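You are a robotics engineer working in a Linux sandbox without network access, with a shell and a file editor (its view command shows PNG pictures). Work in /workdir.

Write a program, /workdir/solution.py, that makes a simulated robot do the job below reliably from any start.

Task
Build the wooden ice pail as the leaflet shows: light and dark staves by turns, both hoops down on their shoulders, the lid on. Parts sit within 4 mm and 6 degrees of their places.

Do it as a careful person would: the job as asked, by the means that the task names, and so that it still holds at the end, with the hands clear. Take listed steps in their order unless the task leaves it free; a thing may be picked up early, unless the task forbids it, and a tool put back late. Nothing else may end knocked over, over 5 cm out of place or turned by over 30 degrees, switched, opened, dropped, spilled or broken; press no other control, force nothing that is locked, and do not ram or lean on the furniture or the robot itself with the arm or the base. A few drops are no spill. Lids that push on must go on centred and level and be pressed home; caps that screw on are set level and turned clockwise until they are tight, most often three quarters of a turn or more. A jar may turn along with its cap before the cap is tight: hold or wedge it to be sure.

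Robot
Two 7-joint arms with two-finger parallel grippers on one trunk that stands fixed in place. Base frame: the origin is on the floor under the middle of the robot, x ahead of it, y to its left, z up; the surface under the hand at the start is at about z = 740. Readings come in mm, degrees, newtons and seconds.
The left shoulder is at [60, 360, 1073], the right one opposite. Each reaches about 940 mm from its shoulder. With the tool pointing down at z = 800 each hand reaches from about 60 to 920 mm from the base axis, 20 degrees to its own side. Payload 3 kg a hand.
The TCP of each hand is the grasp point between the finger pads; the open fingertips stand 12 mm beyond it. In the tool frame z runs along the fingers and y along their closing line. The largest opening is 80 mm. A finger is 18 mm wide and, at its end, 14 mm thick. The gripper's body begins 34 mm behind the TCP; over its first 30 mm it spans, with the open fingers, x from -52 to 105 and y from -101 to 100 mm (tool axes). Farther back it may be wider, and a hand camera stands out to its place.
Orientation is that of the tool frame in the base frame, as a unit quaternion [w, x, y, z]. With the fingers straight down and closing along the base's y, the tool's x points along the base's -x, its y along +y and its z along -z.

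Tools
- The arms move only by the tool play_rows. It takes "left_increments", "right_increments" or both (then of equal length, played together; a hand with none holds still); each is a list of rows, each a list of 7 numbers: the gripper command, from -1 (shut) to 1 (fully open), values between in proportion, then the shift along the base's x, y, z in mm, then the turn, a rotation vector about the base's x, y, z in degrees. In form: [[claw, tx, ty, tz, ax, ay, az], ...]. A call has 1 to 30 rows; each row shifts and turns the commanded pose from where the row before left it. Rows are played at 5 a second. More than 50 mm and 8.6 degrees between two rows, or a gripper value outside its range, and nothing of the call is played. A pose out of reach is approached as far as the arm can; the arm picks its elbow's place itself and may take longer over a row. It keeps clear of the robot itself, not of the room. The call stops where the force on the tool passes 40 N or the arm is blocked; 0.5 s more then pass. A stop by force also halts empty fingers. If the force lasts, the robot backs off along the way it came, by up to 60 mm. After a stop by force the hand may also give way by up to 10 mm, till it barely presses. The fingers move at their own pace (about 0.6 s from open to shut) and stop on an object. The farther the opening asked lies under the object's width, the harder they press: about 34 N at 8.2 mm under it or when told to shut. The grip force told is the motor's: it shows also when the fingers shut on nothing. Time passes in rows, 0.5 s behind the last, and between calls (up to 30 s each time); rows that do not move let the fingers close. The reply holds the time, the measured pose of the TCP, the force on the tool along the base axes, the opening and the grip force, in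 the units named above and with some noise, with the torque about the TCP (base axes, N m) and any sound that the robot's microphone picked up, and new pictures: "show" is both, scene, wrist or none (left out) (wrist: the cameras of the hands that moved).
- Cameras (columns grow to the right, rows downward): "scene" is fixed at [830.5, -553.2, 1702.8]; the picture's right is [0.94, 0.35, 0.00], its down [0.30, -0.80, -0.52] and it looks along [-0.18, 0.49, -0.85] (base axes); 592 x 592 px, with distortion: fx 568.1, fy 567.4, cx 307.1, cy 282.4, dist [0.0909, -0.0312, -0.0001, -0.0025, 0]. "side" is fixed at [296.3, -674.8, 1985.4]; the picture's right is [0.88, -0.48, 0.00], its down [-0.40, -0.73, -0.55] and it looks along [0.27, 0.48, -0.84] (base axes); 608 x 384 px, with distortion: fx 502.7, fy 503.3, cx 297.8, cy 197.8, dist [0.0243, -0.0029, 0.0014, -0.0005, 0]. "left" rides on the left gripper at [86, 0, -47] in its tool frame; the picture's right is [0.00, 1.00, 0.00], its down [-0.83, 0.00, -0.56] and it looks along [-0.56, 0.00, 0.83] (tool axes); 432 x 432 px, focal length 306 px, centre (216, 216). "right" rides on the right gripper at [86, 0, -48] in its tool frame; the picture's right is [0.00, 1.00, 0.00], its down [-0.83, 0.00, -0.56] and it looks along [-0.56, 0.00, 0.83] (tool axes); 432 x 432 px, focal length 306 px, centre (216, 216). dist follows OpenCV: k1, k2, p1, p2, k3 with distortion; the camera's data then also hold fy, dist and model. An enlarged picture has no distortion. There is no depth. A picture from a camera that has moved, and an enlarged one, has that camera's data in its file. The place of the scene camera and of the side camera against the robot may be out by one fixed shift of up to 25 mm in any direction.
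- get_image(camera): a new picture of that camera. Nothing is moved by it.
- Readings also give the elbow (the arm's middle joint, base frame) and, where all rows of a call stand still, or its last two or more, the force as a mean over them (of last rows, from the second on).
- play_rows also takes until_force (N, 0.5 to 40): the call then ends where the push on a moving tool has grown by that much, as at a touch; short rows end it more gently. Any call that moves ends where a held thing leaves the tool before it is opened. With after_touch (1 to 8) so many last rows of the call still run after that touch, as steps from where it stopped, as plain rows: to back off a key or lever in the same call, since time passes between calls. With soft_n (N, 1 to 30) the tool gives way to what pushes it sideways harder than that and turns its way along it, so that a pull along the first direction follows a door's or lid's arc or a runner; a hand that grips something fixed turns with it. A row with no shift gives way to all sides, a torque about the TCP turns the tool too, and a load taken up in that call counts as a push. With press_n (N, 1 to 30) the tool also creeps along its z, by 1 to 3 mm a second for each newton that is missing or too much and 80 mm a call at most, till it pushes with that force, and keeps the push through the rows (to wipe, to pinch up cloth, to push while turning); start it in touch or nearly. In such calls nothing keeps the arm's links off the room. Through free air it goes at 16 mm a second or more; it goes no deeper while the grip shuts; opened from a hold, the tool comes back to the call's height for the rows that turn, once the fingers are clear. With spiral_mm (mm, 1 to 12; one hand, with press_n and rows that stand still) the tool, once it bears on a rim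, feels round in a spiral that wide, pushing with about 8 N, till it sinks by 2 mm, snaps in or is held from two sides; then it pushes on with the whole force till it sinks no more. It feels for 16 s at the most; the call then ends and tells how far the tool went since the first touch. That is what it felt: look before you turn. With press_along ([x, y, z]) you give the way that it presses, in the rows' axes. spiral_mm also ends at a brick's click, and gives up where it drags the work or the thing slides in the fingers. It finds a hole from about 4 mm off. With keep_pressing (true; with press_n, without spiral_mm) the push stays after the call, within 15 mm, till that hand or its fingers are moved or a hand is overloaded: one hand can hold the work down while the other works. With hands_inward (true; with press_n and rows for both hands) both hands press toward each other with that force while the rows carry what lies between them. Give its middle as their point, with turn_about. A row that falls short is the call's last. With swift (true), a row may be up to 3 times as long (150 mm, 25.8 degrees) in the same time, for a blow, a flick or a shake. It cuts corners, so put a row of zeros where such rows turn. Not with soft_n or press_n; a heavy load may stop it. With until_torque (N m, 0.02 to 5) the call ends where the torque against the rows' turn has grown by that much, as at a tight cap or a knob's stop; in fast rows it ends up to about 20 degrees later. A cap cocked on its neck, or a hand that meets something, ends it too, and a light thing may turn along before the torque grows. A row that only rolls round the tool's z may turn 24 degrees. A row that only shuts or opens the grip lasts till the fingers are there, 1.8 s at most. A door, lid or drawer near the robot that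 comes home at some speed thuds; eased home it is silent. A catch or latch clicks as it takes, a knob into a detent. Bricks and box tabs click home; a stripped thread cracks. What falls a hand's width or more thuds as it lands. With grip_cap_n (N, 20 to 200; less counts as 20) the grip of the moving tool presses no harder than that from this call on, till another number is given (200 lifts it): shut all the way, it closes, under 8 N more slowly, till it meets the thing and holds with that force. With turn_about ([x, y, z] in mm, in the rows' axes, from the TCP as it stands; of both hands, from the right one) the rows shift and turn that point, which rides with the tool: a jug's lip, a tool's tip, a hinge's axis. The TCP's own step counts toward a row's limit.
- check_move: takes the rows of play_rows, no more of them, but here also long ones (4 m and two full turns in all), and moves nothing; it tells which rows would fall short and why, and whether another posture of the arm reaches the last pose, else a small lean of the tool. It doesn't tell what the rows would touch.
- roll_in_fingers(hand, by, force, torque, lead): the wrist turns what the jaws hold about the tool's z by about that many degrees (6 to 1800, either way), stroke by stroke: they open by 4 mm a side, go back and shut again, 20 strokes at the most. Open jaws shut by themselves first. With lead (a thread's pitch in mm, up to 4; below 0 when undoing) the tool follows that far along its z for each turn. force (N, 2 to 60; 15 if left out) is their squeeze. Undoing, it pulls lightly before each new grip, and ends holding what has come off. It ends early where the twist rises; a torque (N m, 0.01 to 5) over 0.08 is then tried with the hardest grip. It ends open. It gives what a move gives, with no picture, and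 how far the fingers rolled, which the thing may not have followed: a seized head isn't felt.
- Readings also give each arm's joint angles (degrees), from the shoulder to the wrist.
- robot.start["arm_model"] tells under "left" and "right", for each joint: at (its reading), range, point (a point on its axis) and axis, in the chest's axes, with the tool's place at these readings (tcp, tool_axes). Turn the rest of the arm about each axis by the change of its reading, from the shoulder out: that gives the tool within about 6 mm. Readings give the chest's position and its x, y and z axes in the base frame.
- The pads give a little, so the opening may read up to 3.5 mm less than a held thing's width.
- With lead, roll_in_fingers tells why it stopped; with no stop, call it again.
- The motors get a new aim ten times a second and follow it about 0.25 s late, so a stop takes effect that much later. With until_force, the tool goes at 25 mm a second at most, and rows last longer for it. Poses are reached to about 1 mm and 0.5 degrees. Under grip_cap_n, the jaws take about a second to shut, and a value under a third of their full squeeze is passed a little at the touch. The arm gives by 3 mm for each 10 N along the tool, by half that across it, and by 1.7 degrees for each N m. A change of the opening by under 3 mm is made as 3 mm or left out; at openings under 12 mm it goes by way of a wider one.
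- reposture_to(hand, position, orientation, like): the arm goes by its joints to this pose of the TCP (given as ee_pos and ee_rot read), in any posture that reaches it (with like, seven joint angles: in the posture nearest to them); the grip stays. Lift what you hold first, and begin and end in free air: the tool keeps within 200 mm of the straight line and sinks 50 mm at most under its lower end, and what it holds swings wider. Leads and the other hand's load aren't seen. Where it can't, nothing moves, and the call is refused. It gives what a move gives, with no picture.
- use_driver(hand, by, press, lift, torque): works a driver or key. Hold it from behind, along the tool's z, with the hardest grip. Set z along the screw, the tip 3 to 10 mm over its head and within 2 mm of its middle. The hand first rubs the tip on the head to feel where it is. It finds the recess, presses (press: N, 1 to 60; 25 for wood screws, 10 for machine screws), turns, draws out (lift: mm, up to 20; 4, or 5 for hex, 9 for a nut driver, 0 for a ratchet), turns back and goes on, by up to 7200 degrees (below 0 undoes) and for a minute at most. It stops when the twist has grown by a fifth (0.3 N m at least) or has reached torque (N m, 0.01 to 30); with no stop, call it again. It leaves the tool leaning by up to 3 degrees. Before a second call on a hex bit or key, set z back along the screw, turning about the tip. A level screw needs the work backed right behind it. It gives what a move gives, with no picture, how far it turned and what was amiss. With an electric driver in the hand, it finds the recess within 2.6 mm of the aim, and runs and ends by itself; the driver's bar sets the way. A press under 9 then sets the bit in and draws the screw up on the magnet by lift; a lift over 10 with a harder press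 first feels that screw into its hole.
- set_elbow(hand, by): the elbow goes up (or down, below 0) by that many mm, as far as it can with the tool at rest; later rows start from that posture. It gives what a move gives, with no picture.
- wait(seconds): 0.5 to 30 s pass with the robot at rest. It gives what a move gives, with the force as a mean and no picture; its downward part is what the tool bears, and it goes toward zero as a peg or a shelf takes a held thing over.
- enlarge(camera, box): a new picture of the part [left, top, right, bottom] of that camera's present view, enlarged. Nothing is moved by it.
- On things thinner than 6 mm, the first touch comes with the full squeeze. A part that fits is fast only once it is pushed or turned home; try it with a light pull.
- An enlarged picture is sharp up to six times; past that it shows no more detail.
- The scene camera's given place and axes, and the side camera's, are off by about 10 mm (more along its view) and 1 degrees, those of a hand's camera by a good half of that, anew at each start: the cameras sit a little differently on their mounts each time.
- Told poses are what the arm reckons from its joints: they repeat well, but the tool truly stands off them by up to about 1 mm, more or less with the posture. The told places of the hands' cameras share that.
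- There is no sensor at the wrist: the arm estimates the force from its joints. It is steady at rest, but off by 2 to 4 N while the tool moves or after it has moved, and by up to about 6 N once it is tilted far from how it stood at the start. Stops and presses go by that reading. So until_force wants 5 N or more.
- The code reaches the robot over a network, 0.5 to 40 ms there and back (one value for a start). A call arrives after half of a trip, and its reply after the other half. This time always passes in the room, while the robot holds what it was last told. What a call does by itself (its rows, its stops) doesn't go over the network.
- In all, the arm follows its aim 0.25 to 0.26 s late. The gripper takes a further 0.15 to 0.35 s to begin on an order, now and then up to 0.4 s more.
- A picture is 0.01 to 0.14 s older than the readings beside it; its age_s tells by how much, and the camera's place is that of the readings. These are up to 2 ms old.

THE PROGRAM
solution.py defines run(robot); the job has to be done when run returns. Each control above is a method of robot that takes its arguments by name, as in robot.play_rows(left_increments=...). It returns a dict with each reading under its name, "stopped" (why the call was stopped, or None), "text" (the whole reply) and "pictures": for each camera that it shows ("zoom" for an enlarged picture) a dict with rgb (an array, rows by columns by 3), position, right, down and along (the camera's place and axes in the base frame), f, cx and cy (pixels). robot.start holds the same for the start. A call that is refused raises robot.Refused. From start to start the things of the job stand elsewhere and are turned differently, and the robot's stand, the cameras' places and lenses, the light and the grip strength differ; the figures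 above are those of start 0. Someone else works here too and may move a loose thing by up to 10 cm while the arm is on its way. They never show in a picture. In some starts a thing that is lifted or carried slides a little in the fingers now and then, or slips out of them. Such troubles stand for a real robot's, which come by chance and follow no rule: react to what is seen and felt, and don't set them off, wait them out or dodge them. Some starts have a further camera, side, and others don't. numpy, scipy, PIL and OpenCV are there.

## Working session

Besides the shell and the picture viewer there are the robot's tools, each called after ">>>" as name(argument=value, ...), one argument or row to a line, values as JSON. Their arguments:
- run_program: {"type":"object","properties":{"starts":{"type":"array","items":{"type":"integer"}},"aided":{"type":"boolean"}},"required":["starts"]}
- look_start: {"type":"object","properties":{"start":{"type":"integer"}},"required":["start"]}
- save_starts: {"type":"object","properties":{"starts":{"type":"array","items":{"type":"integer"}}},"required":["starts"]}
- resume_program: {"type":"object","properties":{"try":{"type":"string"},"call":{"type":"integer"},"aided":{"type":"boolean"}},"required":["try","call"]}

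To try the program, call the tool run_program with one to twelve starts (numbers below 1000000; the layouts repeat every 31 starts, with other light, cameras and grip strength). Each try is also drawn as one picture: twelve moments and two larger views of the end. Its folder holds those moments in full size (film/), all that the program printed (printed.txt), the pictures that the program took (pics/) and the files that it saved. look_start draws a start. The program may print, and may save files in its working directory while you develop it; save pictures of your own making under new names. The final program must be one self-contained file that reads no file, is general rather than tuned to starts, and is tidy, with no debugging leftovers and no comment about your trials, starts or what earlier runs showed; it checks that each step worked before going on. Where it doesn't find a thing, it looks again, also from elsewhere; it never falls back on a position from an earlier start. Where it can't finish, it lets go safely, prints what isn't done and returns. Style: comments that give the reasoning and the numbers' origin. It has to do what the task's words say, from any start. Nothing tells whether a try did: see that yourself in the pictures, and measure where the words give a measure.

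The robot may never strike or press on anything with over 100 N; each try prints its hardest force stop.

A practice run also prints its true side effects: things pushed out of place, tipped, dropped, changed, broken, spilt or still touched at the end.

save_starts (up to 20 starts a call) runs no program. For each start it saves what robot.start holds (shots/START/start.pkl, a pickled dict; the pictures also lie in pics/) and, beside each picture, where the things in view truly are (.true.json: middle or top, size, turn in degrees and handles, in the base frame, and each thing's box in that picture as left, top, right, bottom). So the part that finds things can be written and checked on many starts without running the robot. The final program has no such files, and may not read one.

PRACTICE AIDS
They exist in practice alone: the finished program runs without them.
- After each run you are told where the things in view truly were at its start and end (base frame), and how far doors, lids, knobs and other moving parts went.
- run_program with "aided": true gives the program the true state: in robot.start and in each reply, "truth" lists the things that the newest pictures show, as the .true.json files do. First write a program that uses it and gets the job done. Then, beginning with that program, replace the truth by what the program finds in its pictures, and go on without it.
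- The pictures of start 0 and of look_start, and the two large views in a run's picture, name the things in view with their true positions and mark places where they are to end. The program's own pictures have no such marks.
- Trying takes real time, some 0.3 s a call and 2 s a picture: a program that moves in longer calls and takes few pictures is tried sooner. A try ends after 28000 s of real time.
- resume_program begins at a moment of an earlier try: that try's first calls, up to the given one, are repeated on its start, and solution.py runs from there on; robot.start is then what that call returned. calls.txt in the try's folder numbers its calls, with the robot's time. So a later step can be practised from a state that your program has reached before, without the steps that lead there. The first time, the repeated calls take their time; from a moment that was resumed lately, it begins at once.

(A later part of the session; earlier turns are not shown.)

```bash
cd /workdir; cat src/70_job.py; cat mk.sh; cat dev/hooks.py
```

```text
# ---------------------------------------------------------------- the job

TRIES = 14              # steps in a row that bring no part on, before giving up
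LOOK_HEIGHT = 75.0      # from this far above a grip, the part is in the middle of the picture


def way_in(kind):
    """Offsets from a part's seat (in its own axes): where it is measured above the pail, and
    where it is lined up once more, just short of the tightest place."""
    if kind == 'stave':
        # 6 mm further out, its bevelled sides clear the neighbours by 2.3 mm.
        return (6, 0, STAVE_HEIGHT + 16), (6, 0, FOOT_TOP - GROOVE_FLOOR + 5)
    if kind == 'black hoop':        # it has to pass the upper shoulder, with 0.6 mm to spare
        return (0, 0, STAVE_HEIGHT - LOWER_SHOULDER + 26), (0, 0, UPPER_SHOULDER - LOWER_SHOULDER + 4)
    depth = {'brass hoop': STAVE_HEIGHT - UPPER_SHOULDER + 1, 'liner': PAIL_TOP - FOOT_TOP,
             'drain plate': LINER_HEIGHT - LINER_FLOOR, 'lid': LID_PLUG}[kind]
    return (0, 0, depth + 26), (0, 0, depth + 4)


class Job(Planner):
    # ---- taking and letting go

    def take(self, plan):
        """Brings open fingers down round the part and shuts them.  False if the part turns
        out to stand a little elsewhere, and the plan has to be made anew."""
        part, arm, grip = plan.part, plan.arm, plan.grip
        planned, views = part.pose(), []
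        above = self.clear(arm, backed(planned @ grip.T, LOOK_HEIGHT, grip.axial))
        # Someone may have moved it, so it is measured again: from 45 mm aside, where a
        # stave shows its face, and from just above.
        self.travel(arm, min((above @ pose((0, y, 0)) for y in (45, -45)),
                             key=lambda T: (self.walled_in(T), arm.stretch(T))))
        arm.jaws(grip.coming)
        flat = has_fallen(planned) and part.kind == 'stave'
        for rise in (30.0, 5.0 if flat else 0.0):
            if not self.look_at(arm, part, views):
                part.lost = True
                raise Setback(f'the {part.name} is not where it was')
            if max(misfit(part.kind, planned, part.pose())) > 6:
                return False
            if len(views) == 1:
                arm.move(part.pose() @ inv(planned) @ above)
            if not arm.feel(backed(part.pose() @ pose(-grip.lead) @ grip.T, rise, grip.axial), 10, 5.0):
                raise Setback(f'the hand met something on its way down to the {part.name}')
        if grip.lead.any():         # this pushes the part on by a millimetre
            arm.feel(part.pose() @ pose(grip.lead) @ grip.T, 7, 1.2)
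            part.put(arm.at @ inv(grip.T), LOOSE)
        if flat:        # its edges may lie right on the board, so the fingertips feel for that
            arm.put_down(backed(part.pose() @ grip.T, -4), 9)
        arm.jaws(0)
        part.tried.append(arm.aim)
        self.have(arm, part, grip, arm.aim)
        if not arm.holds():
            self.let_go(arm)
            raise Setback(f'the fingers missed the {part.name}')
        return True

    def have(self, arm, part, grip, source):
        part.put(inv(arm.at) @ part.pose(), PADS, arm.node)
        arm.held, arm.grip, arm.source = part, grip, source
        part.seat, part.lost = None, False

    def lift(self, arm):
        """Lifts the held part clear, slowly for as long as it may catch on something."""
        if not arm.feel(raised(arm.aim, STAVE_HEIGHT if self.is_on_pail(arm.held) else 18), 15, 3.0):
            raise Setback(f'the {arm.held.name} did not come up: {arm.stopped}')
        arm.move(self.clear(arm, arm.aim), step=25.0)

    def tool_for(self, arm, place, offset=(0, 0, 0)):
        """The tool pose that puts the held part at an offset from a place."""
        return self.foot.pose() @ place @ pose(offset) @ inv(arm.held.node.T)

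    def let_go(self, arm):
        arm.held.put(arm.held.pose(), LOOSE)
        arm.held = None
        arm.jaws(arm.grip.leaving)
        arm.feel(backed(arm.aim, 25, arm.grip.axial), 10, 5.0)

    def check_held(self, arm):
        """Measures the held part from both hands."""
        arm.settle()
        if arm.is_empty():
            raise Setback(f'the {arm.held.name} has slipped out')
        points = self.cloud([arm.held])
        return self.see_held(arm, [arm.picture(points, 15), self.from_other(arm, points)])

    def descend(self, arm, T):
        """Lines the tool up over a pose, which levels a part that has slid, and only then goes down."""
        arm.move(raised(T, max(0.0, arm.aim[2, 3] - T[2, 3])), T)

    def set_down(self, arm, place):
        """Stands the held part on the board."""
        self.travel(arm, self.clear(arm, self.tool_for(arm, place)))
        if self.check_held(arm):    # a stave stands only if it is let go within 5 degrees of upright
            self.descend(arm, self.tool_for(arm, place, (0, 0, 40)))
        arm.put_down(self.tool_for(arm, place, (0, 0, -6)), 16)
        self.let_go(arm)
        self.park(arm)

    def stand_held(self, arm):
        """Stands the held part on a free spot, clear of the hands' work at the pail; False if there is none."""
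        plan = self.plan_aside(arm.held, self.foot.middle() + circle(100, 0))
        if plan:
            self.set_down(arm, plan.place)
        return bool(plan)

    def put_back(self, arm):
        """Puts the held part where it was taken from; but a holder is too narrow to be found blind."""
        arm.feel(self.clear(arm, arm.aim), 20, 5.0)
        if arm.held.kind == 'stave' and self.stand_held(arm):
            return
        if arm.source is None:      # it was handed over, so it goes straight down till it touches
            arm.put_down(raised(arm.aim, BOARD_Z - self.cloud([arm.held])[:, 2].min() - 5), 20)
        else:
            arm.held.lost = True
            self.travel(arm, self.clear(arm, arm.source))
            arm.put_down(arm.source, 15)

    def free_hands(self):
        """Puts down what is held, and draws both hands back."""
        for arm in sorted(self.arms, key=lambda arm: bool(arm.held)):
            if arm.held and not arm.is_empty():
                try:
                    self.put_back(arm)
                except Setback as setback:
                    print(f'While putting a part down: {setback}.')
            if arm.held:
                arm.held.lost = True
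                self.let_go(arm)
            arm.feel(self.clear(arm, arm.aim), 20, 5.0)
        for arm in self.arms:
            self.park(arm)

    # ---- putting a part on the pail

    def measure(self, arm, held_too):
        """Measures the pail from the working hand, and perhaps the held part against it."""
        part = arm.held
        arm.settle()
        if not arm.holds():
            raise Setback(f'the {part.name} has slipped out')
        points = self.cloud(self.pail() + [part])
        views = [arm.picture(points, 6)]
        if not self.see_pail(views):
            raise Setback('the pail is not where it was')
        if held_too:
            views += filter(None, [self.watch(arm, points)])
            if not self.see_held(arm, views):
                raise Setback(f'the {part.name} is not seen in the fingers')

    def lower(self, arm, place):
        """Brings the held part down from above the pail; True if it comes to bear at its seat's height."""
        kind = arm.held.kind
        high, low = way_in(kind)
        self.measure(arm, True)
        self.descend(arm, self.tool_for(arm, place, high))
        if not arm.feel(self.tool_for(arm, place, low), 8, 5.0):
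            return False
        # Low down, a stave is hidden by its neighbours, and only the pail can be measured.
        self.measure(arm, kind != 'stave')
        if not all(arm.feel(self.tool_for(arm, place, offset), 8, 1.5) for offset in (low, (0, 0, low[2]))):
            return False
        # Slowly past the mouth, and onto the seat with about 7 N.
        height = low[2]
        for stop, step in ((height - 10, 1.5), (3.0, 5.0), (-5.0, 1.0)):
            if stop < height and not arm.feel(self.tool_for(arm, place, (0, 0, stop)), 7, step):
                break
            height = min(height, stop)
        arm.ease()
        return arm.holds() and abs(arm.at[2, 3] - self.tool_for(arm, place)[2, 3]) < 1.8

    def withdraw(self, arm, place):
        """Takes the held part back up the way it came."""
        if not arm.holds():
            raise Setback(f'the {arm.held.name} has slipped out')
        for offset in way_in(arm.held.kind)[::-1]:
            T = self.tool_for(arm, place, offset)
            rise = T[2, 3] - arm.aim[2, 3]
            if rise > 0 and not (arm.feel(raised(arm.aim, rise), 15, 5.0) and arm.feel(T, 15, 2.0)):
                raise Setback(f'the {arm.held.name} is stuck')

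    def inspect(self, part, place):
        """Looks at the pail from both sides, and counts the part as seated only if it is seen there."""
        for arm in self.arms:
            self.park(arm)
        points = self.cloud(self.pail() + [part])
        self.arms[0].settle()
        views = [self.arms[0].picture(points, 10)]
        if not self.see_pail(views):
            raise Setback('the pail is not where it was')
        views += filter(None, [self.watch(self.arms[0], points)])
        part.put(place, PLACED, self.foot.node)
        rivals = scan(views, part.shape, [part.pose()], grid(span(6, 1.5), span(6, 1.5), np.arange(0, 50, 1.5)), 1.5,
                      [t for t in self.things() if t is not part])
        score = self.refit(views, part, rivals, PLACED)
        off, angle = misfit(part.kind, place, part.node.T)
        if score < SURE or off > 2.5 or angle > 3.0:        # well inside the 4 mm and 6 degrees allowed
            part.put(part.pose(), LOOSE)
            part.lost = True
            raise Setback(f'the {part.name} is not seen in its place')
        part.seat = place
        for other in self.off_the_pail(views):
            raise Setback(f'a {other.name} may have come off the pail')

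    def add(self, plan):
        arm, place = plan.arm, plan.place
        if self.take(plan):
            self.lift(arm)
            self.travel(arm, self.clear(arm, self.tool_for(arm, place, way_in(plan.part.kind)[0])))
            for _ in range(3):
                if self.lower(arm, place):
                    self.let_go(arm)
                    self.inspect(plan.part, place)
                    return
                self.withdraw(arm, place)
            raise Setback(f'the {plan.part.name} does not go in')

    # ---- making room and reach

    def set_aside(self, part, keep_clear=np.zeros((0, 3)), blocker_cost=BLOCKER_COST):
        """Stands a part upright on a free spot of the board, or first what is in the way of that."""
        # A hand that takes a toppled stave or drain plate from above would have to lie
        # flat on the board to stand it up, so as a rule it passes it on to the other one.
        toppled = has_fallen(part.pose()) and part.kind in ('stave', 'drain plate')
        if toppled:
            plan = self.plan(part, self.rescue_grips(part), [inv(self.foot.pose()) @ part.pose()], blocker_cost)
        else:
            plan = self.plan_aside(part, keep_clear) or self.plan_aside(part, keep_clear, blocker_cost)
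        if not plan:
            raise Setback(f'no way to move the {part.name}')
        if plan.blockers:
            return self.set_aside(plan.blockers[0], self.hand_room(plan), np.inf)
        arm = plan.arm
        if self.take(plan):
            self.lift(arm)
            if not toppled:
                self.set_down(arm, plan.place)
            elif not self.stand_held(self.hand_over(arm) if swing_of(plan.grip) > 46 else arm):
                raise Setback(f'no room to stand the {part.name} up')

    def hand_over(self, arm):
        """Passes the held part to the other hand.  The two tools meet in a V over the board, beside the pail."""
        part, taker, grip = arm.held, self.other(arm), second_grip(arm.held.kind, arm.grip)
        half, y = lean(inv(grip.T) @ arm.grip.T) / 2, self.foot.middle()[1]
        spot = (self.board.pose()[0, 3] - 80, y - np.copysign(140, y), 0)
        meeting = pose(spot, tool_axes(90 * taker.side, half)) @ inv(grip.T)
        meeting = pose(spot - apply(meeting, part.shape.middle)) @ meeting
        mine, theirs = meeting @ inv(part.node.T), meeting @ grip.T
        rise = max(self.safe_height(arm, mine) - mine[2, 3], self.safe_height(taker, theirs) - theirs[2, 3])
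        ready = raised(theirs, rise) @ pose((0, 0, -110))
        self.travel(arm, raised(mine, rise))
        taker.jaws(grip.coming)
        self.swing(taker, ready)
        try:
            if not self.check_held(arm):
                raise Setback(f'the {part.name} is not seen in the fingers')
            taker.move(part.pose() @ grip.T @ pose((0, 0, -60)))
            # A pad that touches first prises the part out of the other hand, and the two arms'
            # reckonings differ by a millimetre or two: so the second hand goes by its own picture.
            taker.settle()
            view = self.from_other(arm, self.cloud([part]))
            view.tool.believe((2, 2, 2, 0.15, 0.15, 0.15))
            fit([(view, part)], [view.tool], self.things())
            T = view.told @ inv(view.tool.T) @ part.pose() @ grip.T
            for back in (30, 0):
                if not taker.feel(T @ pose((0, 0, -back)), 10, 5.0):
                    raise Setback(f'the second hand met something on its way to the {part.name}')
                taker.trim()
            taker.jaws(0)
            if abs(taker.width() - grip.width) > 4:
                raise Setback(f'the second hand missed the {part.name}')
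        except Setback:
            taker.jaws(grip.coming)
            taker.feel(ready, 20, 5.0)
            arm.settle()        # for a fresh reading of whether it still holds the part
            raise
        self.have(taker, part, grip, None)
        arm.held = None
        arm.jaws(arm.grip.leaving)
        arm.feel(arm.aim @ pose((0, 0, -90)), 10, 5.0)
        return taker

    def draw_pail(self, stave, way):
        """Slides the pail through some poses by a stave that stands in its groove."""
        place, plan = stave.seat, self.plan(stave, grips('stave'), [stave.seat])
        if not plan:
            raise Setback('no way to take hold of the pail')
        arm = plan.arm
        if self.take(plan):
            # The stave is raised 1.5 mm, so that it doesn't press the foot onto the board.
            for T in [self.foot.pose()] + way:
                if not arm.feel(T @ place @ pose((0, 0, 1.5)) @ inv(stave.node.T), 15, 3.0):
                    break
            self.foot.put(stave.pose() @ inv(place), STANDING)
            self.measure(arm, False)
            # The foot trails a little, so the stave is stood straight in it again.
            arm.put_down(self.tool_for(arm, place, (0, 0, -3)), 4.5)
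            self.let_go(arm)
            self.drawn = True
        self.inspect(stave, place)

    # ---- the leaflet's steps

    def advance(self, part):
        """Puts a part on, or does what has to be done first."""
        places = self.free_seats(part)
        for place in places:
            if max(misfit(part.kind, self.foot.pose() @ place, part.pose())) < 3:     # it has dropped right in
                return self.inspect(part, place)
        early = [p for name in ORDER[max(2, ORDER.index(part.name) + 1):] for p in self.parts
                 if p.name == name and self.is_on_pail(p)]
        if early:                   # these shut its way in
            return self.set_aside(early[-1])
        if has_fallen(part.pose()):
            return self.set_aside(part)
        # The far slots are beyond reach where the foot stands at first.
        better = self.work_place() if part.kind == 'stave' else None
        if better:
            way, lane, blockers = better
            if blockers:
                return self.set_aside(blockers[0], lane)
            places = [self.handle_seat()]
            for stave in self.pail()[1:]:
                if np.allclose(stave.seat, places[0]):
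                    return self.draw_pail(stave, way)
        plan = self.plan(part, grips(part.kind), places, BLOCKER_COST)
        if not plan or (plan.blockers and lean(part.pose()) > 5):       # it may be lying on them
            return self.set_aside(part)
        if plan.blockers:
            return self.set_aside(plan.blockers[0], self.hand_room(plan))
        return self.add(plan)

    def build(self):
        """Works through the leaflet; returns None, or why it gave up."""
        self.survey()
        fewest, tries, trouble = len(self.parts), 0, None
        while self.to_do():
            if len(self.to_do()) < fewest:
                fewest, tries = len(self.to_do()), 0
            tries += 1
            if tries > TRIES:
                return trouble or 'no headway'
            try:
                if trouble:
                    self.free_hands()
                    missing = self.look_round()
                    if missing:
                        return f'the {missing[0].name} is not found'
                    trouble = None
                self.advance(self.to_do()[0])
            except Setback as setback:
                trouble = str(setback)
                print(f'Setback: {trouble}.')
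        return None


def run(robot):
    job = Job(robot)
    try:
        trouble = job.build()
    except (Setback, robot.Refused) as error:
        trouble = str(error)
    if not trouble:
        print('The pail is built.')
        return
    print(f'Not finished: {trouble}.  Not on the pail:', ', '.join(p.name for p in job.to_do()) or 'any part')
    try:
        job.free_hands()
    except (Setback, robot.Refused) as error:
        print(f'The hands could not be drawn back: {error}.')
#!/bin/bash
cd /workdir
if [ "$1" = final ]; then cat src/[0-9]*.py > solution.py; else cat src/[0-9]*.py dev/hooks.py $@ > solution.py; fi
python -m pyflakes solution.py 2>/dev/null; python -c "import solution" ; rm -f log.txt


# ======== DEV HOOKS ========
import pickle, time as _time, traceback, os, functools
np.set_printoptions(precision=2, suppress=True, linewidth=170)
_T0 = _time.time(); _LOG = open('log.txt', 'w'); _N = [0]; _J = [None]; _DEPTH = [0]
def note(*a):
    r = _J[0].arms[0].robot
    print(f'[{r.n:4d} t{r.t:6.1f}]' + ' ' * _DEPTH[0], *a, file=_LOG, flush=True)
class Rec:
    def __init__(s, r): s.r = r; s.start = r.start; s.Refused = r.Refused; s.n = 0; s.t = 0; s.truth = None; s.pics = []; s.elbow = 0; s.relbow = 0
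    def __getattr__(s, n):
        f = getattr(s.r, n)
        def g(**k):
            s.n += 1
            try: o = f(**k)
            except s.Refused as e: note('REFUSED', n, str(e)[:300]); raise
            s.t = o.get('time', s.t) or s.t
            if 'left_elbow' in o: s.elbow = max(s.elbow, o['left_elbow'][1]); s.relbow = min(s.relbow, o['right_elbow'][1])
            if o.get('truth'): s.truth = o['truth']
            if n in ('get_image', 'enlarge'): s.pics.append((s.n, list(o['pictures'].values())[0]))
            if o.get('stopped'):
                h = 'left' if 'left_increments' in k else 'right'
                note('STOP', o['stopped'][10:75], o.get(h + '_contact_force'), o.get(h + '_ee_pos'), 'w', o.get(h + '_grip_width'), *([o.get(h + '_elbow'), o.get(h + '_joint angles')] if 'asked' not in o['stopped'] else []), [l for l in o['text'].split('\n') if 'sound' in l or 'heard' in l])
            elif n == 'check_move' and 'every row' not in o['text']: note('check', o['text'][:200].replace('\n', ' '))
            elif 'text' in o and n == 'play_rows':
                ex = [l for l in o['text'].split('\n') if any(w in l for w in ('sound', 'heard', 'short'))]
                if ex: note('TEXT', ex)
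            return o
        return g
_CASES = []
def _overlay(view, things, others, tag, n):
    j = _J[0]; r = j.arms[0].robot; arm = [a for a in j.arms if a.mount is view.mount][0]
    _CASES.append(dict(n=n, tag=tag, pic=view.index, tool=view.tool.T.copy(), mount=view.mount.T.copy(), arm=arm.name, width=arm.width(), subject=j.things().index(things[0]),
                       things=[(t.name, t.kind, t.pose().copy(), t.seat) for t in j.things()]))
    k = 1.5
    im = cv2.resize(view.rgb, None, fx=k, fy=k, interpolation=cv2.INTER_CUBIC)
    for t in things:
        e = view.edges_of(t, others)
        if len(e[0]) < 3: continue
        m = Match(view, t, e, 2, 1)
        u = view.pixels(apply(inv(view.camera()) @ t.pose(), e[0]))
        for p, h in zip(u, m.hits):
            cv2.circle(im, tuple(int(round(v * 16)) for v in (p + 0.5) * k - 0.5), 14, (0, 255, 0) if h else (255, 0, 0), -1, cv2.LINE_AA, 4)
    cv2.imwrite(f'o{n:04d}_{tag}.jpg', im[::-1, ::-1, ::-1], [cv2.IMWRITE_JPEG_QUALITY, 85])
def _v(T): return to_vector(T)
def _wrap(cls, name, after=None, before=None):
    if not hasattr(cls, name): return
    f = getattr(cls, name)
    @functools.wraps(f)
    def g(self, *a, **k):
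        if before: before(self, *a, **k)
        _DEPTH[0] += 1
        try: r = f(self, *a, **k)
        except Setback as e:
            if not getattr(e, 'noted', 0): note('SETBACK in', name, e, _sups()); e.noted = 1; _flush(_J[0], _J[0].things(), 'fail') if _J[0].things() else 0
            raise
        finally: _DEPTH[0] -= 1
        if after: after(self, r, *a, **k)
        return r
    setattr(cls, name, g)
_last = {}
_pic = Arm.picture
def _picture(self, *a, **k):
    v = _pic(self, *a, **k); v.index = len(self.robot.pics) - 1; _last.setdefault('views', []).append((self.robot.n, v)); return v
Arm.picture = _picture
_sup = support
def support(*a, **k):
    r = _sup(*a, **k); _last.setdefault('sup', []).append(round(float(r), 2)); return r
def _sups():
    s = _last.pop('sup', []); return s if len(s) < 9 else s[:4] + ['..'] + s[-4:]
def _after_measure(s, r, arm, held_too):
    p = arm.held; place = _last['place']
    note('meas', held_too, 'off', _v(inv(s.foot.pose() @ place) @ p.pose()), 'inhand', _v(p.node.T @ inv(_last['grip0'])), 'foot', _v(s.foot.pose())[[0, 1, 2, 5]], _sups(), 'F', arm.read('contact_force'))
    _flush(s, [p] + s.pail(), 'meas')
def _flush(s, things, tag):
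    for n, v in _last.pop('views', []): _overlay(v, things, s.things(), tag, n)
def _after_look(s, r, arm, part, views):
    note('look', part.name, r, _v(part.pose()), _sups())
    _flush(s, [part], 'look')
def _after_lift(s, r, plan):
    arm, part = plan.arm, plan.part
    if not r: return note('take: moved')
    note('took', part.name, 'w', arm.width(), 'f', arm.read('finger_force'), 'inhand', _v(part.node.T @ inv(_last['grip0'])), _sups(), 'F', arm.read('contact_force'))
    _flush(s, [part], 'took')
def _after_inspect(s, r, part, place):
    note('inspect', part.name, _v(inv(s.foot.pose() @ place) @ part.pose()), 'foot', _v(s.foot.pose())[[0, 1, 2, 5]], _sups())
    _flush(s, [part] + [p for p in s.pail() if p is not part], 'insp')
def _after_lower(s, r, arm, place):
    note('lower', r, 'off', _v(inv(s.foot.pose() @ place) @ arm.held.pose()), 'F', arm.read('contact_force'), arm.read('wrist_torque'))
def _after_plan(s, r, part, ways, places, *a):
    if not r: note('plan none', part.name); return
    arm, grip, place = r.arm, r.grip.T, r.place; _last['grip0'] = inv(grip); _last['place'] = place
    pick, put = part.pose() @ grip, s.foot.pose() @ place @ grip
    note('plan', part.name, arm.name, 'dislike %.0f' % r.grip.dislike, 'slot %.0f' % heading(place[:3, 0]), (s.foot.pose() @ place)[:2, 3], 'yaw %.0f>%.0f' % (arm.angles(pick)[0], arm.angles(put)[0]), 'tilt %.0f>%.0f' % (180 - lean(pick), -arm.angles(put)[1][1]), 'stretch %.0f %.0f' % (arm.stretch(pick), arm.stretch(put)), [b.name for b in r.blockers])
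def _after_survey(s, r):
    for t in s.things(): note(t.name, _v(t.pose()))
    _flush(s, s.things(), 'survey')
def _checkpoint(s, part):
    robots = [a.robot for a in s.arms]; replies = [a.reply for a in s.arms]
    for a in s.arms: a.robot = a.reply = None
    state = {'mounts': [a.mount.T for a in s.arms], 'claws': [a.claw for a in s.arms], 'things': [(t.name, t.kind, t.node.T, t.seat) for t in s.things()]}
    for a, r, q in zip(s.arms, robots, replies): a.robot, a.reply = r, q
    pickle.dump(state, open(f'state{robots[0].n:04d}.pkl', 'wb'))
    note('=== add', part.name)
_wrap(Job, 'measure', _after_measure); _wrap(Job, 'look_at', _after_look); _wrap(Job, 'take', _after_lift); _wrap(Job, 'lift'); _wrap(Job, 'set_aside', None, lambda s, p, *a: note('ASIDE', p.name, p.middle(), 'lean %.0f' % lean(p.pose()))); _wrap(Job, 'put_back', None, lambda s, a: note('put back')); _wrap(Job, 'add'); _wrap(Job, 'draw_pail', None, lambda s, p, w: note('draw to', _v(w[0])[5], _v(w[-1]), 'from', _v(s.foot.pose()))); _wrap(Job, 'set_aside', lambda s, r, p, *a: (note('set aside', p.name, _v(p.pose()), _sups()), _flush(s, [p], 'aside'))); _wrap(Job, 'free_hands', lambda s, r: note('hands free')); _wrap(Job, 'look_round', _after_survey); _wrap(Job, 'inspect', _after_inspect); _wrap(Job, 'reach_for'); _wrap(Job, 'plan', _after_plan)
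_wrap(Job, 'survey', _after_survey); _wrap(Job, 'advance', None, _checkpoint)
_wrap(Job, 'calibrate', lambda s, r: note('calib', r, [_v(inv(TOLD_MOUNT) @ a.mount.T) for a in s.arms], _v(s.foot.pose()), _sups()))
_wrap(Job, 'find_foot', lambda s, r, v: note('foot', r and _v(r.pose()), _sups()))
_wrap(Job, 'find_board', lambda s, r, v: note('board', r and _v(r.pose()), _sups()))
_wrap(Job, 'find_staves', lambda s, r, v: note('staves', r, _sups()))
_wrap(Job, 'find', lambda s, r, p, *a, **k: note('find', p.name, r, _v(p.pose()), sorted(_last.pop('sup', []))[::-1][:6]))
_wrap(Job, 'lower', _after_lower)
_wrap(Arm, 'reposture', lambda s, r, T, *a: note('swung', s.name, r, T[:3, 3], s.read('joint angles'), s.read('elbow')) if abs(T[0, 3] - 500) > 0.01 or not r else 0)
_wrap(Job, 'find_again', lambda s, r, p, v: note('again', p.name, 'LOST' if p.lost else 'found', p.middle(), 'lean %.0f' % lean(p.pose()), 'xz %.2f' % p.pose()[2, 0], sorted(_last.pop('sup', []))[::-1][:6]), lambda s, p, v: _last.pop('sup', 0))
_wrap(Job, 'hand_over', lambda s, r, a: note('handed', r.width(), r.read('contact_force'), _v(r.held.node.T @ r.grip.T)), lambda s, a: note('hand over from', a.name, _v(a.grip.T), 'to', _v(second_grip(a.held.kind, a.grip).T)))
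_wrap(Job, 'check_held', lambda s, r, a: (note('check held', r, _v(a.held.node.T @ a.grip.T), _sups(), 'w', a.width()), _flush(s, [a.held], 'held')))
_wrap(Arm, 'trim', lambda s, r: note('trimmed', _v(inv(s.aim) @ s.at)), lambda s: note('trim', _v(inv(s.aim) @ s.at)))
_wrap(Job, 'set_down', lambda s, r, a, p: note('set down'))
def _parts_support(s, views):
    ms = pair_up(list(itertools.product(views, s.pail()[1:])), s.things(), 2, 1)
    note('PARTS', ' '.join('%s %.2f/%d' % (p.name[:2], _sup(ms, p), sum(m.share.sum() for m in ms if m.thing is p)) for p in s.pail()[1:]))
_wrap(Job, 'off_the_pail', lambda s, r, v: _last.pop('sup', 0), _parts_support)
_init = Job.__init__
def _job_init(self, robot):
    _J[0] = self; _init(self, robot)
Job.__init__ = _job_init
_run = run
def run(robot):
    r = Rec(robot)
    try: _run(r)
    except Exception: traceback.print_exc(); note(traceback.format_exc())
    finally:
        pickle.dump(r.pics, open('pics.pkl', 'wb')); pickle.dump(_CASES, open('cases.pkl', 'wb'))
        print('calls', r.n, 'pics', len(r.pics), 'robot time', r.t, 'real %.0f' % (_time.time() - _T0), 'cpu %.0f' % _time.process_time(), 'elbows', r.elbow, r.relbow)
```

```bash
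cd /workdir; ./mk.sh; ls runs | tail -8
```

```text
025_start54
025_start55
025_start61
026_start62
026_start63
027_start62
028_start62
029_start62
```

>>> run_program(
  starts=[62,50,64,65,66,67],
)

```text
start 62: the program ran to its end; ended at 971 s after 589 calls; force stops 0; side effects: none; picture: runs/030_start62/film.png
truly, at the start (base frame, mm): pail foot middle [770.0, -28.0, 764.0], turned -90.0 degrees; light stave middle [625.0, 77.0, 804.0], turned -90.0 degrees; dark stave middle [624.0, -133.0, 804.0], turned -90.0 degrees; light stave middle [625.0, 160.0, 804.0], turned -90.0 degrees; dark stave middle [624.0, -216.0, 804.0], turned -90.0 degrees; light stave middle [625.0, 243.0, 804.0], turned -90.0 degrees; dark stave middle [624.0, -299.0, 804.0], turned -90.0 degrees; light stave middle [625.0, 326.0, 804.0], turned -90.0 degrees; dark stave middle [624.0, -382.0, 804.0], turned -90.0 degrees; black hoop middle [794.0, 369.0, 757.0], turned 37.0 degrees; brass hoop middle [754.0, -393.0, 755.0], turned 165.0 degrees; steel liner middle [779.0, 141.0, 801.0], turned 82.0 degrees; drain plate middle [718.0, -193.0, 793.0], turned -90.0 degrees; pail lid middle [836.0, -210.0, 770.0], turned -177.0 degrees; grey work board middle [740.0, -28.0, 750.0], turned -90.0 degrees; door lever middle [389.0, 622.0, 1021.0], turned to -0.0 degrees (shut 0.0, open 40.0)
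truly, at the end (base frame, mm): pail foot middle [721.0, -26.0, 764.0], turned -77.0 degrees; light stave middle [664.0, -40.0, 814.0], turned -76.0 degrees; dark stave middle [672.0, 4.0, 814.0], turned -122.0 degrees; light stave middle [708.0, 31.0, 814.0], turned -167.0 degrees; dark stave middle [690.0, -76.0, 814.0], turned -32.0 degrees; light stave middle [734.0, -83.0, 814.0], turned 13.0 degrees; dark stave middle [771.0, -57.0, 814.0], turned 59.0 degrees; light stave middle [778.0, -13.0, 814.0], turned 103.0 degrees; dark stave middle [752.0, 23.0, 814.0], turned 148.0 degrees; black hoop middle [721.0, -26.0, 811.0], turned 13.0 degrees; brass hoop middle [721.0, -27.0, 851.0], turned -166.0 degrees; steel liner middle [722.0, -25.0, 831.0], turned 97.0 degrees; drain plate middle [721.0, -26.0, 827.0], turned -101.0 degrees; pail lid middle [722.0, -26.0, 897.0], turned -163.0 degrees
truly, parts that move: door lever turns from 0 (shut) to 40 (open) degrees: -0 at the start, -0 to -0 on the way, -0 at the end
Setback: the liner is not where it was.
Setback: the right arm was stopped on its way: stopped in row 5 (right hand): the held thing left the tool; the commanded pose is now the measured one.
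The pail is built.
calls 589 pics 129 robot time 968.6 real 1198 cpu 298 elbows 426.7 -424.0

start 50: the program ran to its end; ended at 1298 s after 789 calls; force stops 0; side effects: none; picture: runs/030_start50/film.png
truly, at the start (base frame, mm): pail foot middle [760.0, -48.0, 764.0], turned -92.0 degrees; light stave middle [617.0, 62.0, 804.0], turned -92.0 degrees; dark stave middle [611.0, -148.0, 804.0], turned -92.0 degrees; light stave middle [620.0, 145.0, 804.0], turned -92.0 degrees; dark stave middle [609.0, -231.0, 804.0], turned -92.0 degrees; light stave middle [622.0, 227.0, 804.0], turned -92.0 degrees; dark stave middle [606.0, -314.0, 804.0], turned -92.0 degrees; light stave middle [625.0, 310.0, 804.0], turned -92.0 degrees; dark stave middle [604.0, -397.0, 804.0], turned -92.0 degrees; black hoop middle [763.0, 282.0, 757.0], turned -178.0 degrees; brass hoop middle [763.0, -378.0, 755.0], turned -171.0 degrees; steel liner middle [746.0, 137.0, 801.0], turned 172.0 degrees; drain plate middle [694.0, -220.0, 793.0], turned -57.0 degrees; pail lid middle [827.0, -208.0, 770.0], turned -92.0 degrees; grey work board middle [730.0, -47.0, 750.0], turned -92.0 degrees; door lever middle [389.0, 622.0, 1021.0], turned to -0.0 degrees (shut 0.0, open 40.0)
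truly, at the end (base frame, mm): pail foot middle [711.0, -44.0, 764.0], turned -78.0 degrees; light stave middle [654.0, -56.0, 814.0], turned -78.0 degrees; dark stave middle [662.0, -12.0, 814.0], turned -123.0 degrees; light stave middle [699.0, 13.0, 814.0], turned -168.0 degrees; dark stave middle [680.0, -93.0, 814.0], turned -33.0 degrees; light stave middle [724.0, -101.0, 814.0], turned 13.0 degrees; dark stave middle [743.0, 5.0, 814.0], turned 147.0 degrees; light stave middle [768.0, -32.0, 814.0], turned 102.0 degrees; dark stave middle [761.0, -76.0, 814.0], turned 57.0 degrees; black hoop middle [711.0, -45.0, 811.0], turned 102.0 degrees; brass hoop middle [712.0, -44.0, 851.0], turned -78.0 degrees; steel liner middle [712.0, -44.0, 831.0], turned -167.0 degrees; drain plate middle [712.0, -43.0, 827.0], turned -45.0 degrees; pail lid middle [712.0, -44.0, 897.0], turned -80.0 degrees; door lever middle [389.0, 622.0, 1021.0], turned to -0.0 degrees (shut 0.0, open 40.0)
truly, parts that move: door lever turns from 0 (shut) to 40 (open) degrees: -0 at the start, -0 to -0 on the way, -0 at the end
Setback: the black hoop does not go in.
Setback: the black hoop does not go in.
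Setback: the black hoop is not where it was.
The pail is built.
calls 789 pics 168 robot time 1295.7 real 1548 cpu 362 elbows 411.1 -429.1

start 64: the program ran to its end; ended at 792 s after 518 calls; force stops 0; side effects: none; picture: runs/030_start64/film.png
truly, at the start (base frame, mm): pail foot middle [761.0, -19.0, 764.0], turned -91.0 degrees; light stave middle [618.0, 89.0, 804.0], turned -91.0 degrees; dark stave middle [613.0, -121.0, 804.0], turned -91.0 degrees; light stave middle [619.0, 172.0, 804.0], turned -91.0 degrees; dark stave middle [612.0, -204.0, 804.0], turned -91.0 degrees; light stave middle [621.0, 255.0, 804.0], turned -91.0 degrees; dark stave middle [610.0, -287.0, 804.0], turned -91.0 degrees; light stave middle [623.0, 338.0, 804.0], turned -91.0 degrees; dark stave middle [608.0, -370.0, 804.0], turned -91.0 degrees; black hoop middle [781.0, 334.0, 757.0], turned -64.0 degrees; brass hoop middle [767.0, -401.0, 755.0], turned 116.0 degrees; steel liner middle [860.0, 143.0, 801.0], turned -98.0 degrees; drain plate middle [705.0, -183.0, 793.0], turned -91.0 degrees; pail lid middle [830.0, -178.0, 770.0], turned -91.0 degrees; door lever middle [389.0, 622.0, 1021.0], turned to -0.0 degrees (shut 0.0, open 40.0); grey work board middle [731.0, -18.0, 750.0], turned -91.0 degrees
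truly, at the end (base frame, mm): pail foot middle [721.0, -16.0, 764.0], turned -77.0 degrees; light stave middle [664.0, -28.0, 814.0], turned -77.0 degrees; dark stave middle [672.0, 16.0, 814.0], turned -122.0 degrees; light stave middle [708.0, 42.0, 814.0], turned -168.0 degrees; dark stave middle [690.0, -65.0, 814.0], turned -32.0 degrees; light stave middle [734.0, -73.0, 814.0], turned 13.0 degrees; dark stave middle [770.0, -46.0, 814.0], turned 57.0 degrees; light stave middle [778.0, -3.0, 814.0], turned 103.0 degrees; dark stave middle [753.0, 34.0, 814.0], turned 148.0 degrees; black hoop middle [721.0, -16.0, 811.0], turned -77.0 degrees; brass hoop middle [721.0, -15.0, 851.0], turned 103.0 degrees; steel liner middle [721.0, -15.0, 831.0], turned -108.0 degrees; drain plate middle [721.0, -15.0, 827.0], turned -81.0 degrees; pail lid middle [722.0, -15.0, 897.0], turned -77.0 degrees; door lever middle [389.0, 622.0, 1021.0], turned to -0.0 degrees (shut 0.0, open 40.0)
truly, parts that move: door lever turns from 0 (shut) to 40 (open) degrees: -0 at the start, -0 to -0 on the way, -0 at the end
The pail is built.
calls 518 pics 113 robot time 789.7 real 777 cpu 104 elbows 426.0 -437.9

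start 65: the program ran to its end; ended at 1305 s after 798 calls; force stops 0; side effects: none; picture: runs/030_start65/film.png
truly, at the start (base frame, mm): pail foot middle [765.0, 1.0, 764.0], turned -92.0 degrees; light stave middle [623.0, 112.0, 804.0], turned -92.0 degrees; dark stave middle [616.0, -98.0, 804.0], turned -92.0 degrees; light stave middle [626.0, 194.0, 804.0], turned -92.0 degrees; dark stave middle [612.0, -181.0, 804.0], turned -92.0 degrees; light stave middle [629.0, 277.0, 804.0], turned -92.0 degrees; dark stave middle [609.0, -264.0, 804.0], turned -92.0 degrees; light stave middle [632.0, 360.0, 804.0], turned -92.0 degrees; dark stave middle [606.0, -347.0, 804.0], turned -92.0 degrees; black hoop middle [766.0, 353.0, 757.0], turned -44.0 degrees; brass hoop middle [759.0, -310.0, 755.0], turned -16.0 degrees; steel liner middle [821.0, 159.0, 801.0], turned -92.0 degrees; drain plate middle [707.0, -162.0, 793.0], turned -92.0 degrees; pail lid middle [831.0, -159.0, 770.0], turned -92.0 degrees; grey work board middle [735.0, 2.0, 750.0], turned -92.0 degrees; door lever middle [389.0, 622.0, 1021.0], turned to -0.0 degrees (shut 0.0, open 40.0)
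truly, at the end (base frame, mm): pail foot middle [726.0, -6.0, 764.0], turned -72.0 degrees; light stave middle [671.0, -24.0, 814.0], turned -72.0 degrees; dark stave middle [675.0, 21.0, 814.0], turned -117.0 degrees; light stave middle [709.0, 50.0, 814.0], turned -162.0 degrees; dark stave middle [700.0, -58.0, 814.0], turned -27.0 degrees; light stave middle [744.0, -61.0, 814.0], turned 18.0 degrees; dark stave middle [778.0, -32.0, 814.0], turned 63.0 degrees; light stave middle [782.0, 12.0, 814.0], turned 107.0 degrees; dark stave middle [754.0, 46.0, 814.0], turned 153.0 degrees; black hoop middle [727.0, -6.0, 811.0], turned 18.0 degrees; brass hoop middle [727.0, -6.0, 851.0], turned 18.0 degrees; steel liner middle [727.0, -6.0, 831.0], turned -98.0 degrees; drain plate middle [728.0, -5.0, 827.0], turned -96.0 degrees; pail lid middle [728.0, -5.0, 897.0], turned -102.0 degrees; door lever middle [389.0, 622.0, 1021.0], turned to -0.0 degrees (shut 0.0, open 40.0)
truly, parts that move: door lever turns from 0 (shut) to 40 (open) degrees: -0 at the start, -0 to -0 on the way, -0 at the end
Setback: the black hoop does not go in.
Setback: the left arm was stopped on its way: stopped in row 6 (left hand): the held thing left the tool; the commanded pose is now the measured one.
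Setback: the black hoop does not go in.
The pail is built.
calls 798 pics 173 robot time 1303.2 real 1524 cpu 358 elbows 437.1 -417.8

start 66: the program ran to its end; ended at 1261 s after 752 calls; force stops 0; side effects: none; picture: runs/030_start66/film.png
truly, at the start (base frame, mm): pail foot middle [765.0, -86.0, 764.0], turned -93.0 degrees; light stave middle [624.0, 25.0, 804.0], turned -93.0 degrees; dark stave middle [615.0, -184.0, 804.0], turned -93.0 degrees; light stave middle [628.0, 108.0, 804.0], turned -93.0 degrees; dark stave middle [611.0, -267.0, 804.0], turned -93.0 degrees; light stave middle [632.0, 191.0, 804.0], turned -93.0 degrees; dark stave middle [607.0, -350.0, 804.0], turned -93.0 degrees; light stave middle [636.0, 274.0, 804.0], turned -93.0 degrees; dark stave middle [603.0, -433.0, 804.0], turned -93.0 degrees; black hoop middle [774.0, 280.0, 757.0], turned -111.0 degrees; brass hoop middle [791.0, -426.0, 755.0], turned -103.0 degrees; steel liner middle [776.0, 91.0, 801.0], turned 178.0 degrees; drain plate middle [705.0, -249.0, 793.0], turned -93.0 degrees; pail lid middle [829.0, -248.0, 770.0], turned -93.0 degrees; door lever middle [389.0, 572.0, 1021.0], turned to -0.0 degrees (shut 0.0, open 40.0); grey work board middle [735.0, -85.0, 750.0], turned -93.0 degrees
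truly, at the end (base frame, mm): pail foot middle [684.0, -83.0, 764.0], turned -84.0 degrees; light stave middle [690.0, -141.0, 814.0], turned 6.0 degrees; dark stave middle [638.0, -46.0, 814.0], turned -129.0 degrees; light stave middle [626.0, -89.0, 814.0], turned -84.0 degrees; dark stave middle [647.0, -129.0, 814.0], turned -39.0 degrees; light stave middle [677.0, -25.0, 814.0], turned -174.0 degrees; dark stave middle [720.0, -38.0, 814.0], turned 141.0 degrees; light stave middle [742.0, -77.0, 814.0], turned 96.0 degrees; dark stave middle [730.0, -119.0, 814.0], turned 51.0 degrees; black hoop middle [684.0, -84.0, 811.0], turned 96.0 degrees; brass hoop middle [684.0, -83.0, 851.0], turned -84.0 degrees; steel liner middle [683.0, -83.0, 831.0], turned 175.0 degrees; drain plate middle [685.0, -83.0, 827.0], turned -88.0 degrees; pail lid middle [684.0, -83.0, 897.0], turned -88.0 degrees; door lever middle [389.0, 572.0, 1021.0], turned to -0.0 degrees (shut 0.0, open 40.0)
truly, parts that move: door lever turns from 0 (shut) to 40 (open) degrees: -0 at the start, -0 to -0 on the way, -0 at the end
Setback: the left arm was stopped on its way: stopped in row 7 (left hand): the held thing left the tool; the commanded pose is now the measured one.
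Setback: the left arm was stopped on its way: stopped in row 7 (left hand): the held thing left the tool; the commanded pose is now the measured one.
Setback: the right arm was stopped on its way: stopped in row 9 (right hand): the held thing left the tool; the commanded pose is now the measured one.
Setback: the left arm was stopped on its way: stopped in row 4 (left hand): the held thing left the tool; the commanded pose is now the measured one.
The pail is built.
calls 752 pics 156 robot time 1258.1 real 1378 cpu 336 elbows 382.1 -496.2

start 67: the program ran to its end; ended at 1088 s after 671 calls; force stops 0; side effects: none; picture: runs/030_start67/film.png
truly, at the start (base frame, mm): pail foot middle [767.0, -71.0, 764.0], turned -90.0 degrees; light stave middle [623.0, 35.0, 804.0], turned -90.0 degrees; dark stave middle [621.0, -175.0, 804.0], turned -90.0 degrees; light stave middle [623.0, 118.0, 804.0], turned -90.0 degrees; dark stave middle [620.0, -258.0, 804.0], turned -90.0 degrees; light stave middle [624.0, 201.0, 804.0], turned -90.0 degrees; dark stave middle [619.0, -341.0, 804.0], turned -90.0 degrees; light stave middle [625.0, 284.0, 804.0], turned -90.0 degrees; dark stave middle [619.0, -424.0, 804.0], turned -90.0 degrees; black hoop middle [811.0, 269.0, 757.0], turned 90.0 degrees; brass hoop middle [789.0, -423.0, 755.0], turned -148.0 degrees; steel liner middle [826.0, 103.0, 801.0], turned 17.0 degrees; drain plate middle [714.0, -236.0, 793.0], turned -90.0 degrees; pail lid middle [838.0, -230.0, 770.0], turned -90.0 degrees; grey work board middle [737.0, -71.0, 750.0], turned -90.0 degrees; door lever middle [389.0, 572.0, 1021.0], turned to -0.0 degrees (shut 0.0, open 40.0)
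truly, at the end (base frame, mm): pail foot middle [694.0, -72.0, 764.0], turned -82.0 degrees; light stave middle [636.0, -79.0, 814.0], turned -82.0 degrees; dark stave middle [648.0, -36.0, 814.0], turned -127.0 degrees; light stave middle [687.0, -13.0, 814.0], turned -172.0 degrees; dark stave middle [659.0, -118.0, 814.0], turned -37.0 degrees; light stave middle [703.0, -129.0, 814.0], turned 8.0 degrees; dark stave middle [730.0, -25.0, 814.0], turned 143.0 degrees; light stave middle [752.0, -63.0, 814.0], turned 98.0 degrees; dark stave middle [741.0, -106.0, 814.0], turned 53.0 degrees; black hoop middle [695.0, -71.0, 811.0], turned 98.0 degrees; brass hoop middle [695.0, -72.0, 851.0], turned -82.0 degrees; steel liner middle [696.0, -71.0, 831.0], turned 24.0 degrees; drain plate middle [695.0, -72.0, 827.0], turned -90.0 degrees; pail lid middle [695.0, -71.0, 897.0], turned -81.0 degrees; door lever middle [389.0, 572.0, 1021.0], turned to -0.0 degrees (shut 0.0, open 40.0)
truly, parts that move: door lever turns from 0 (shut) to 40 (open) degrees: -0 at the start, -0 to -0 on the way, -0 at the end
Setback: the black hoop does not go in.
Setback: the left arm was stopped on its way: stopped in row 8 (left hand): the held thing left the tool; the commanded pose is now the measured one.
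The pail is built.
calls 671 pics 145 robot time 1085.2 real 1295 cpu 274 elbows 412.1 -492.9
```

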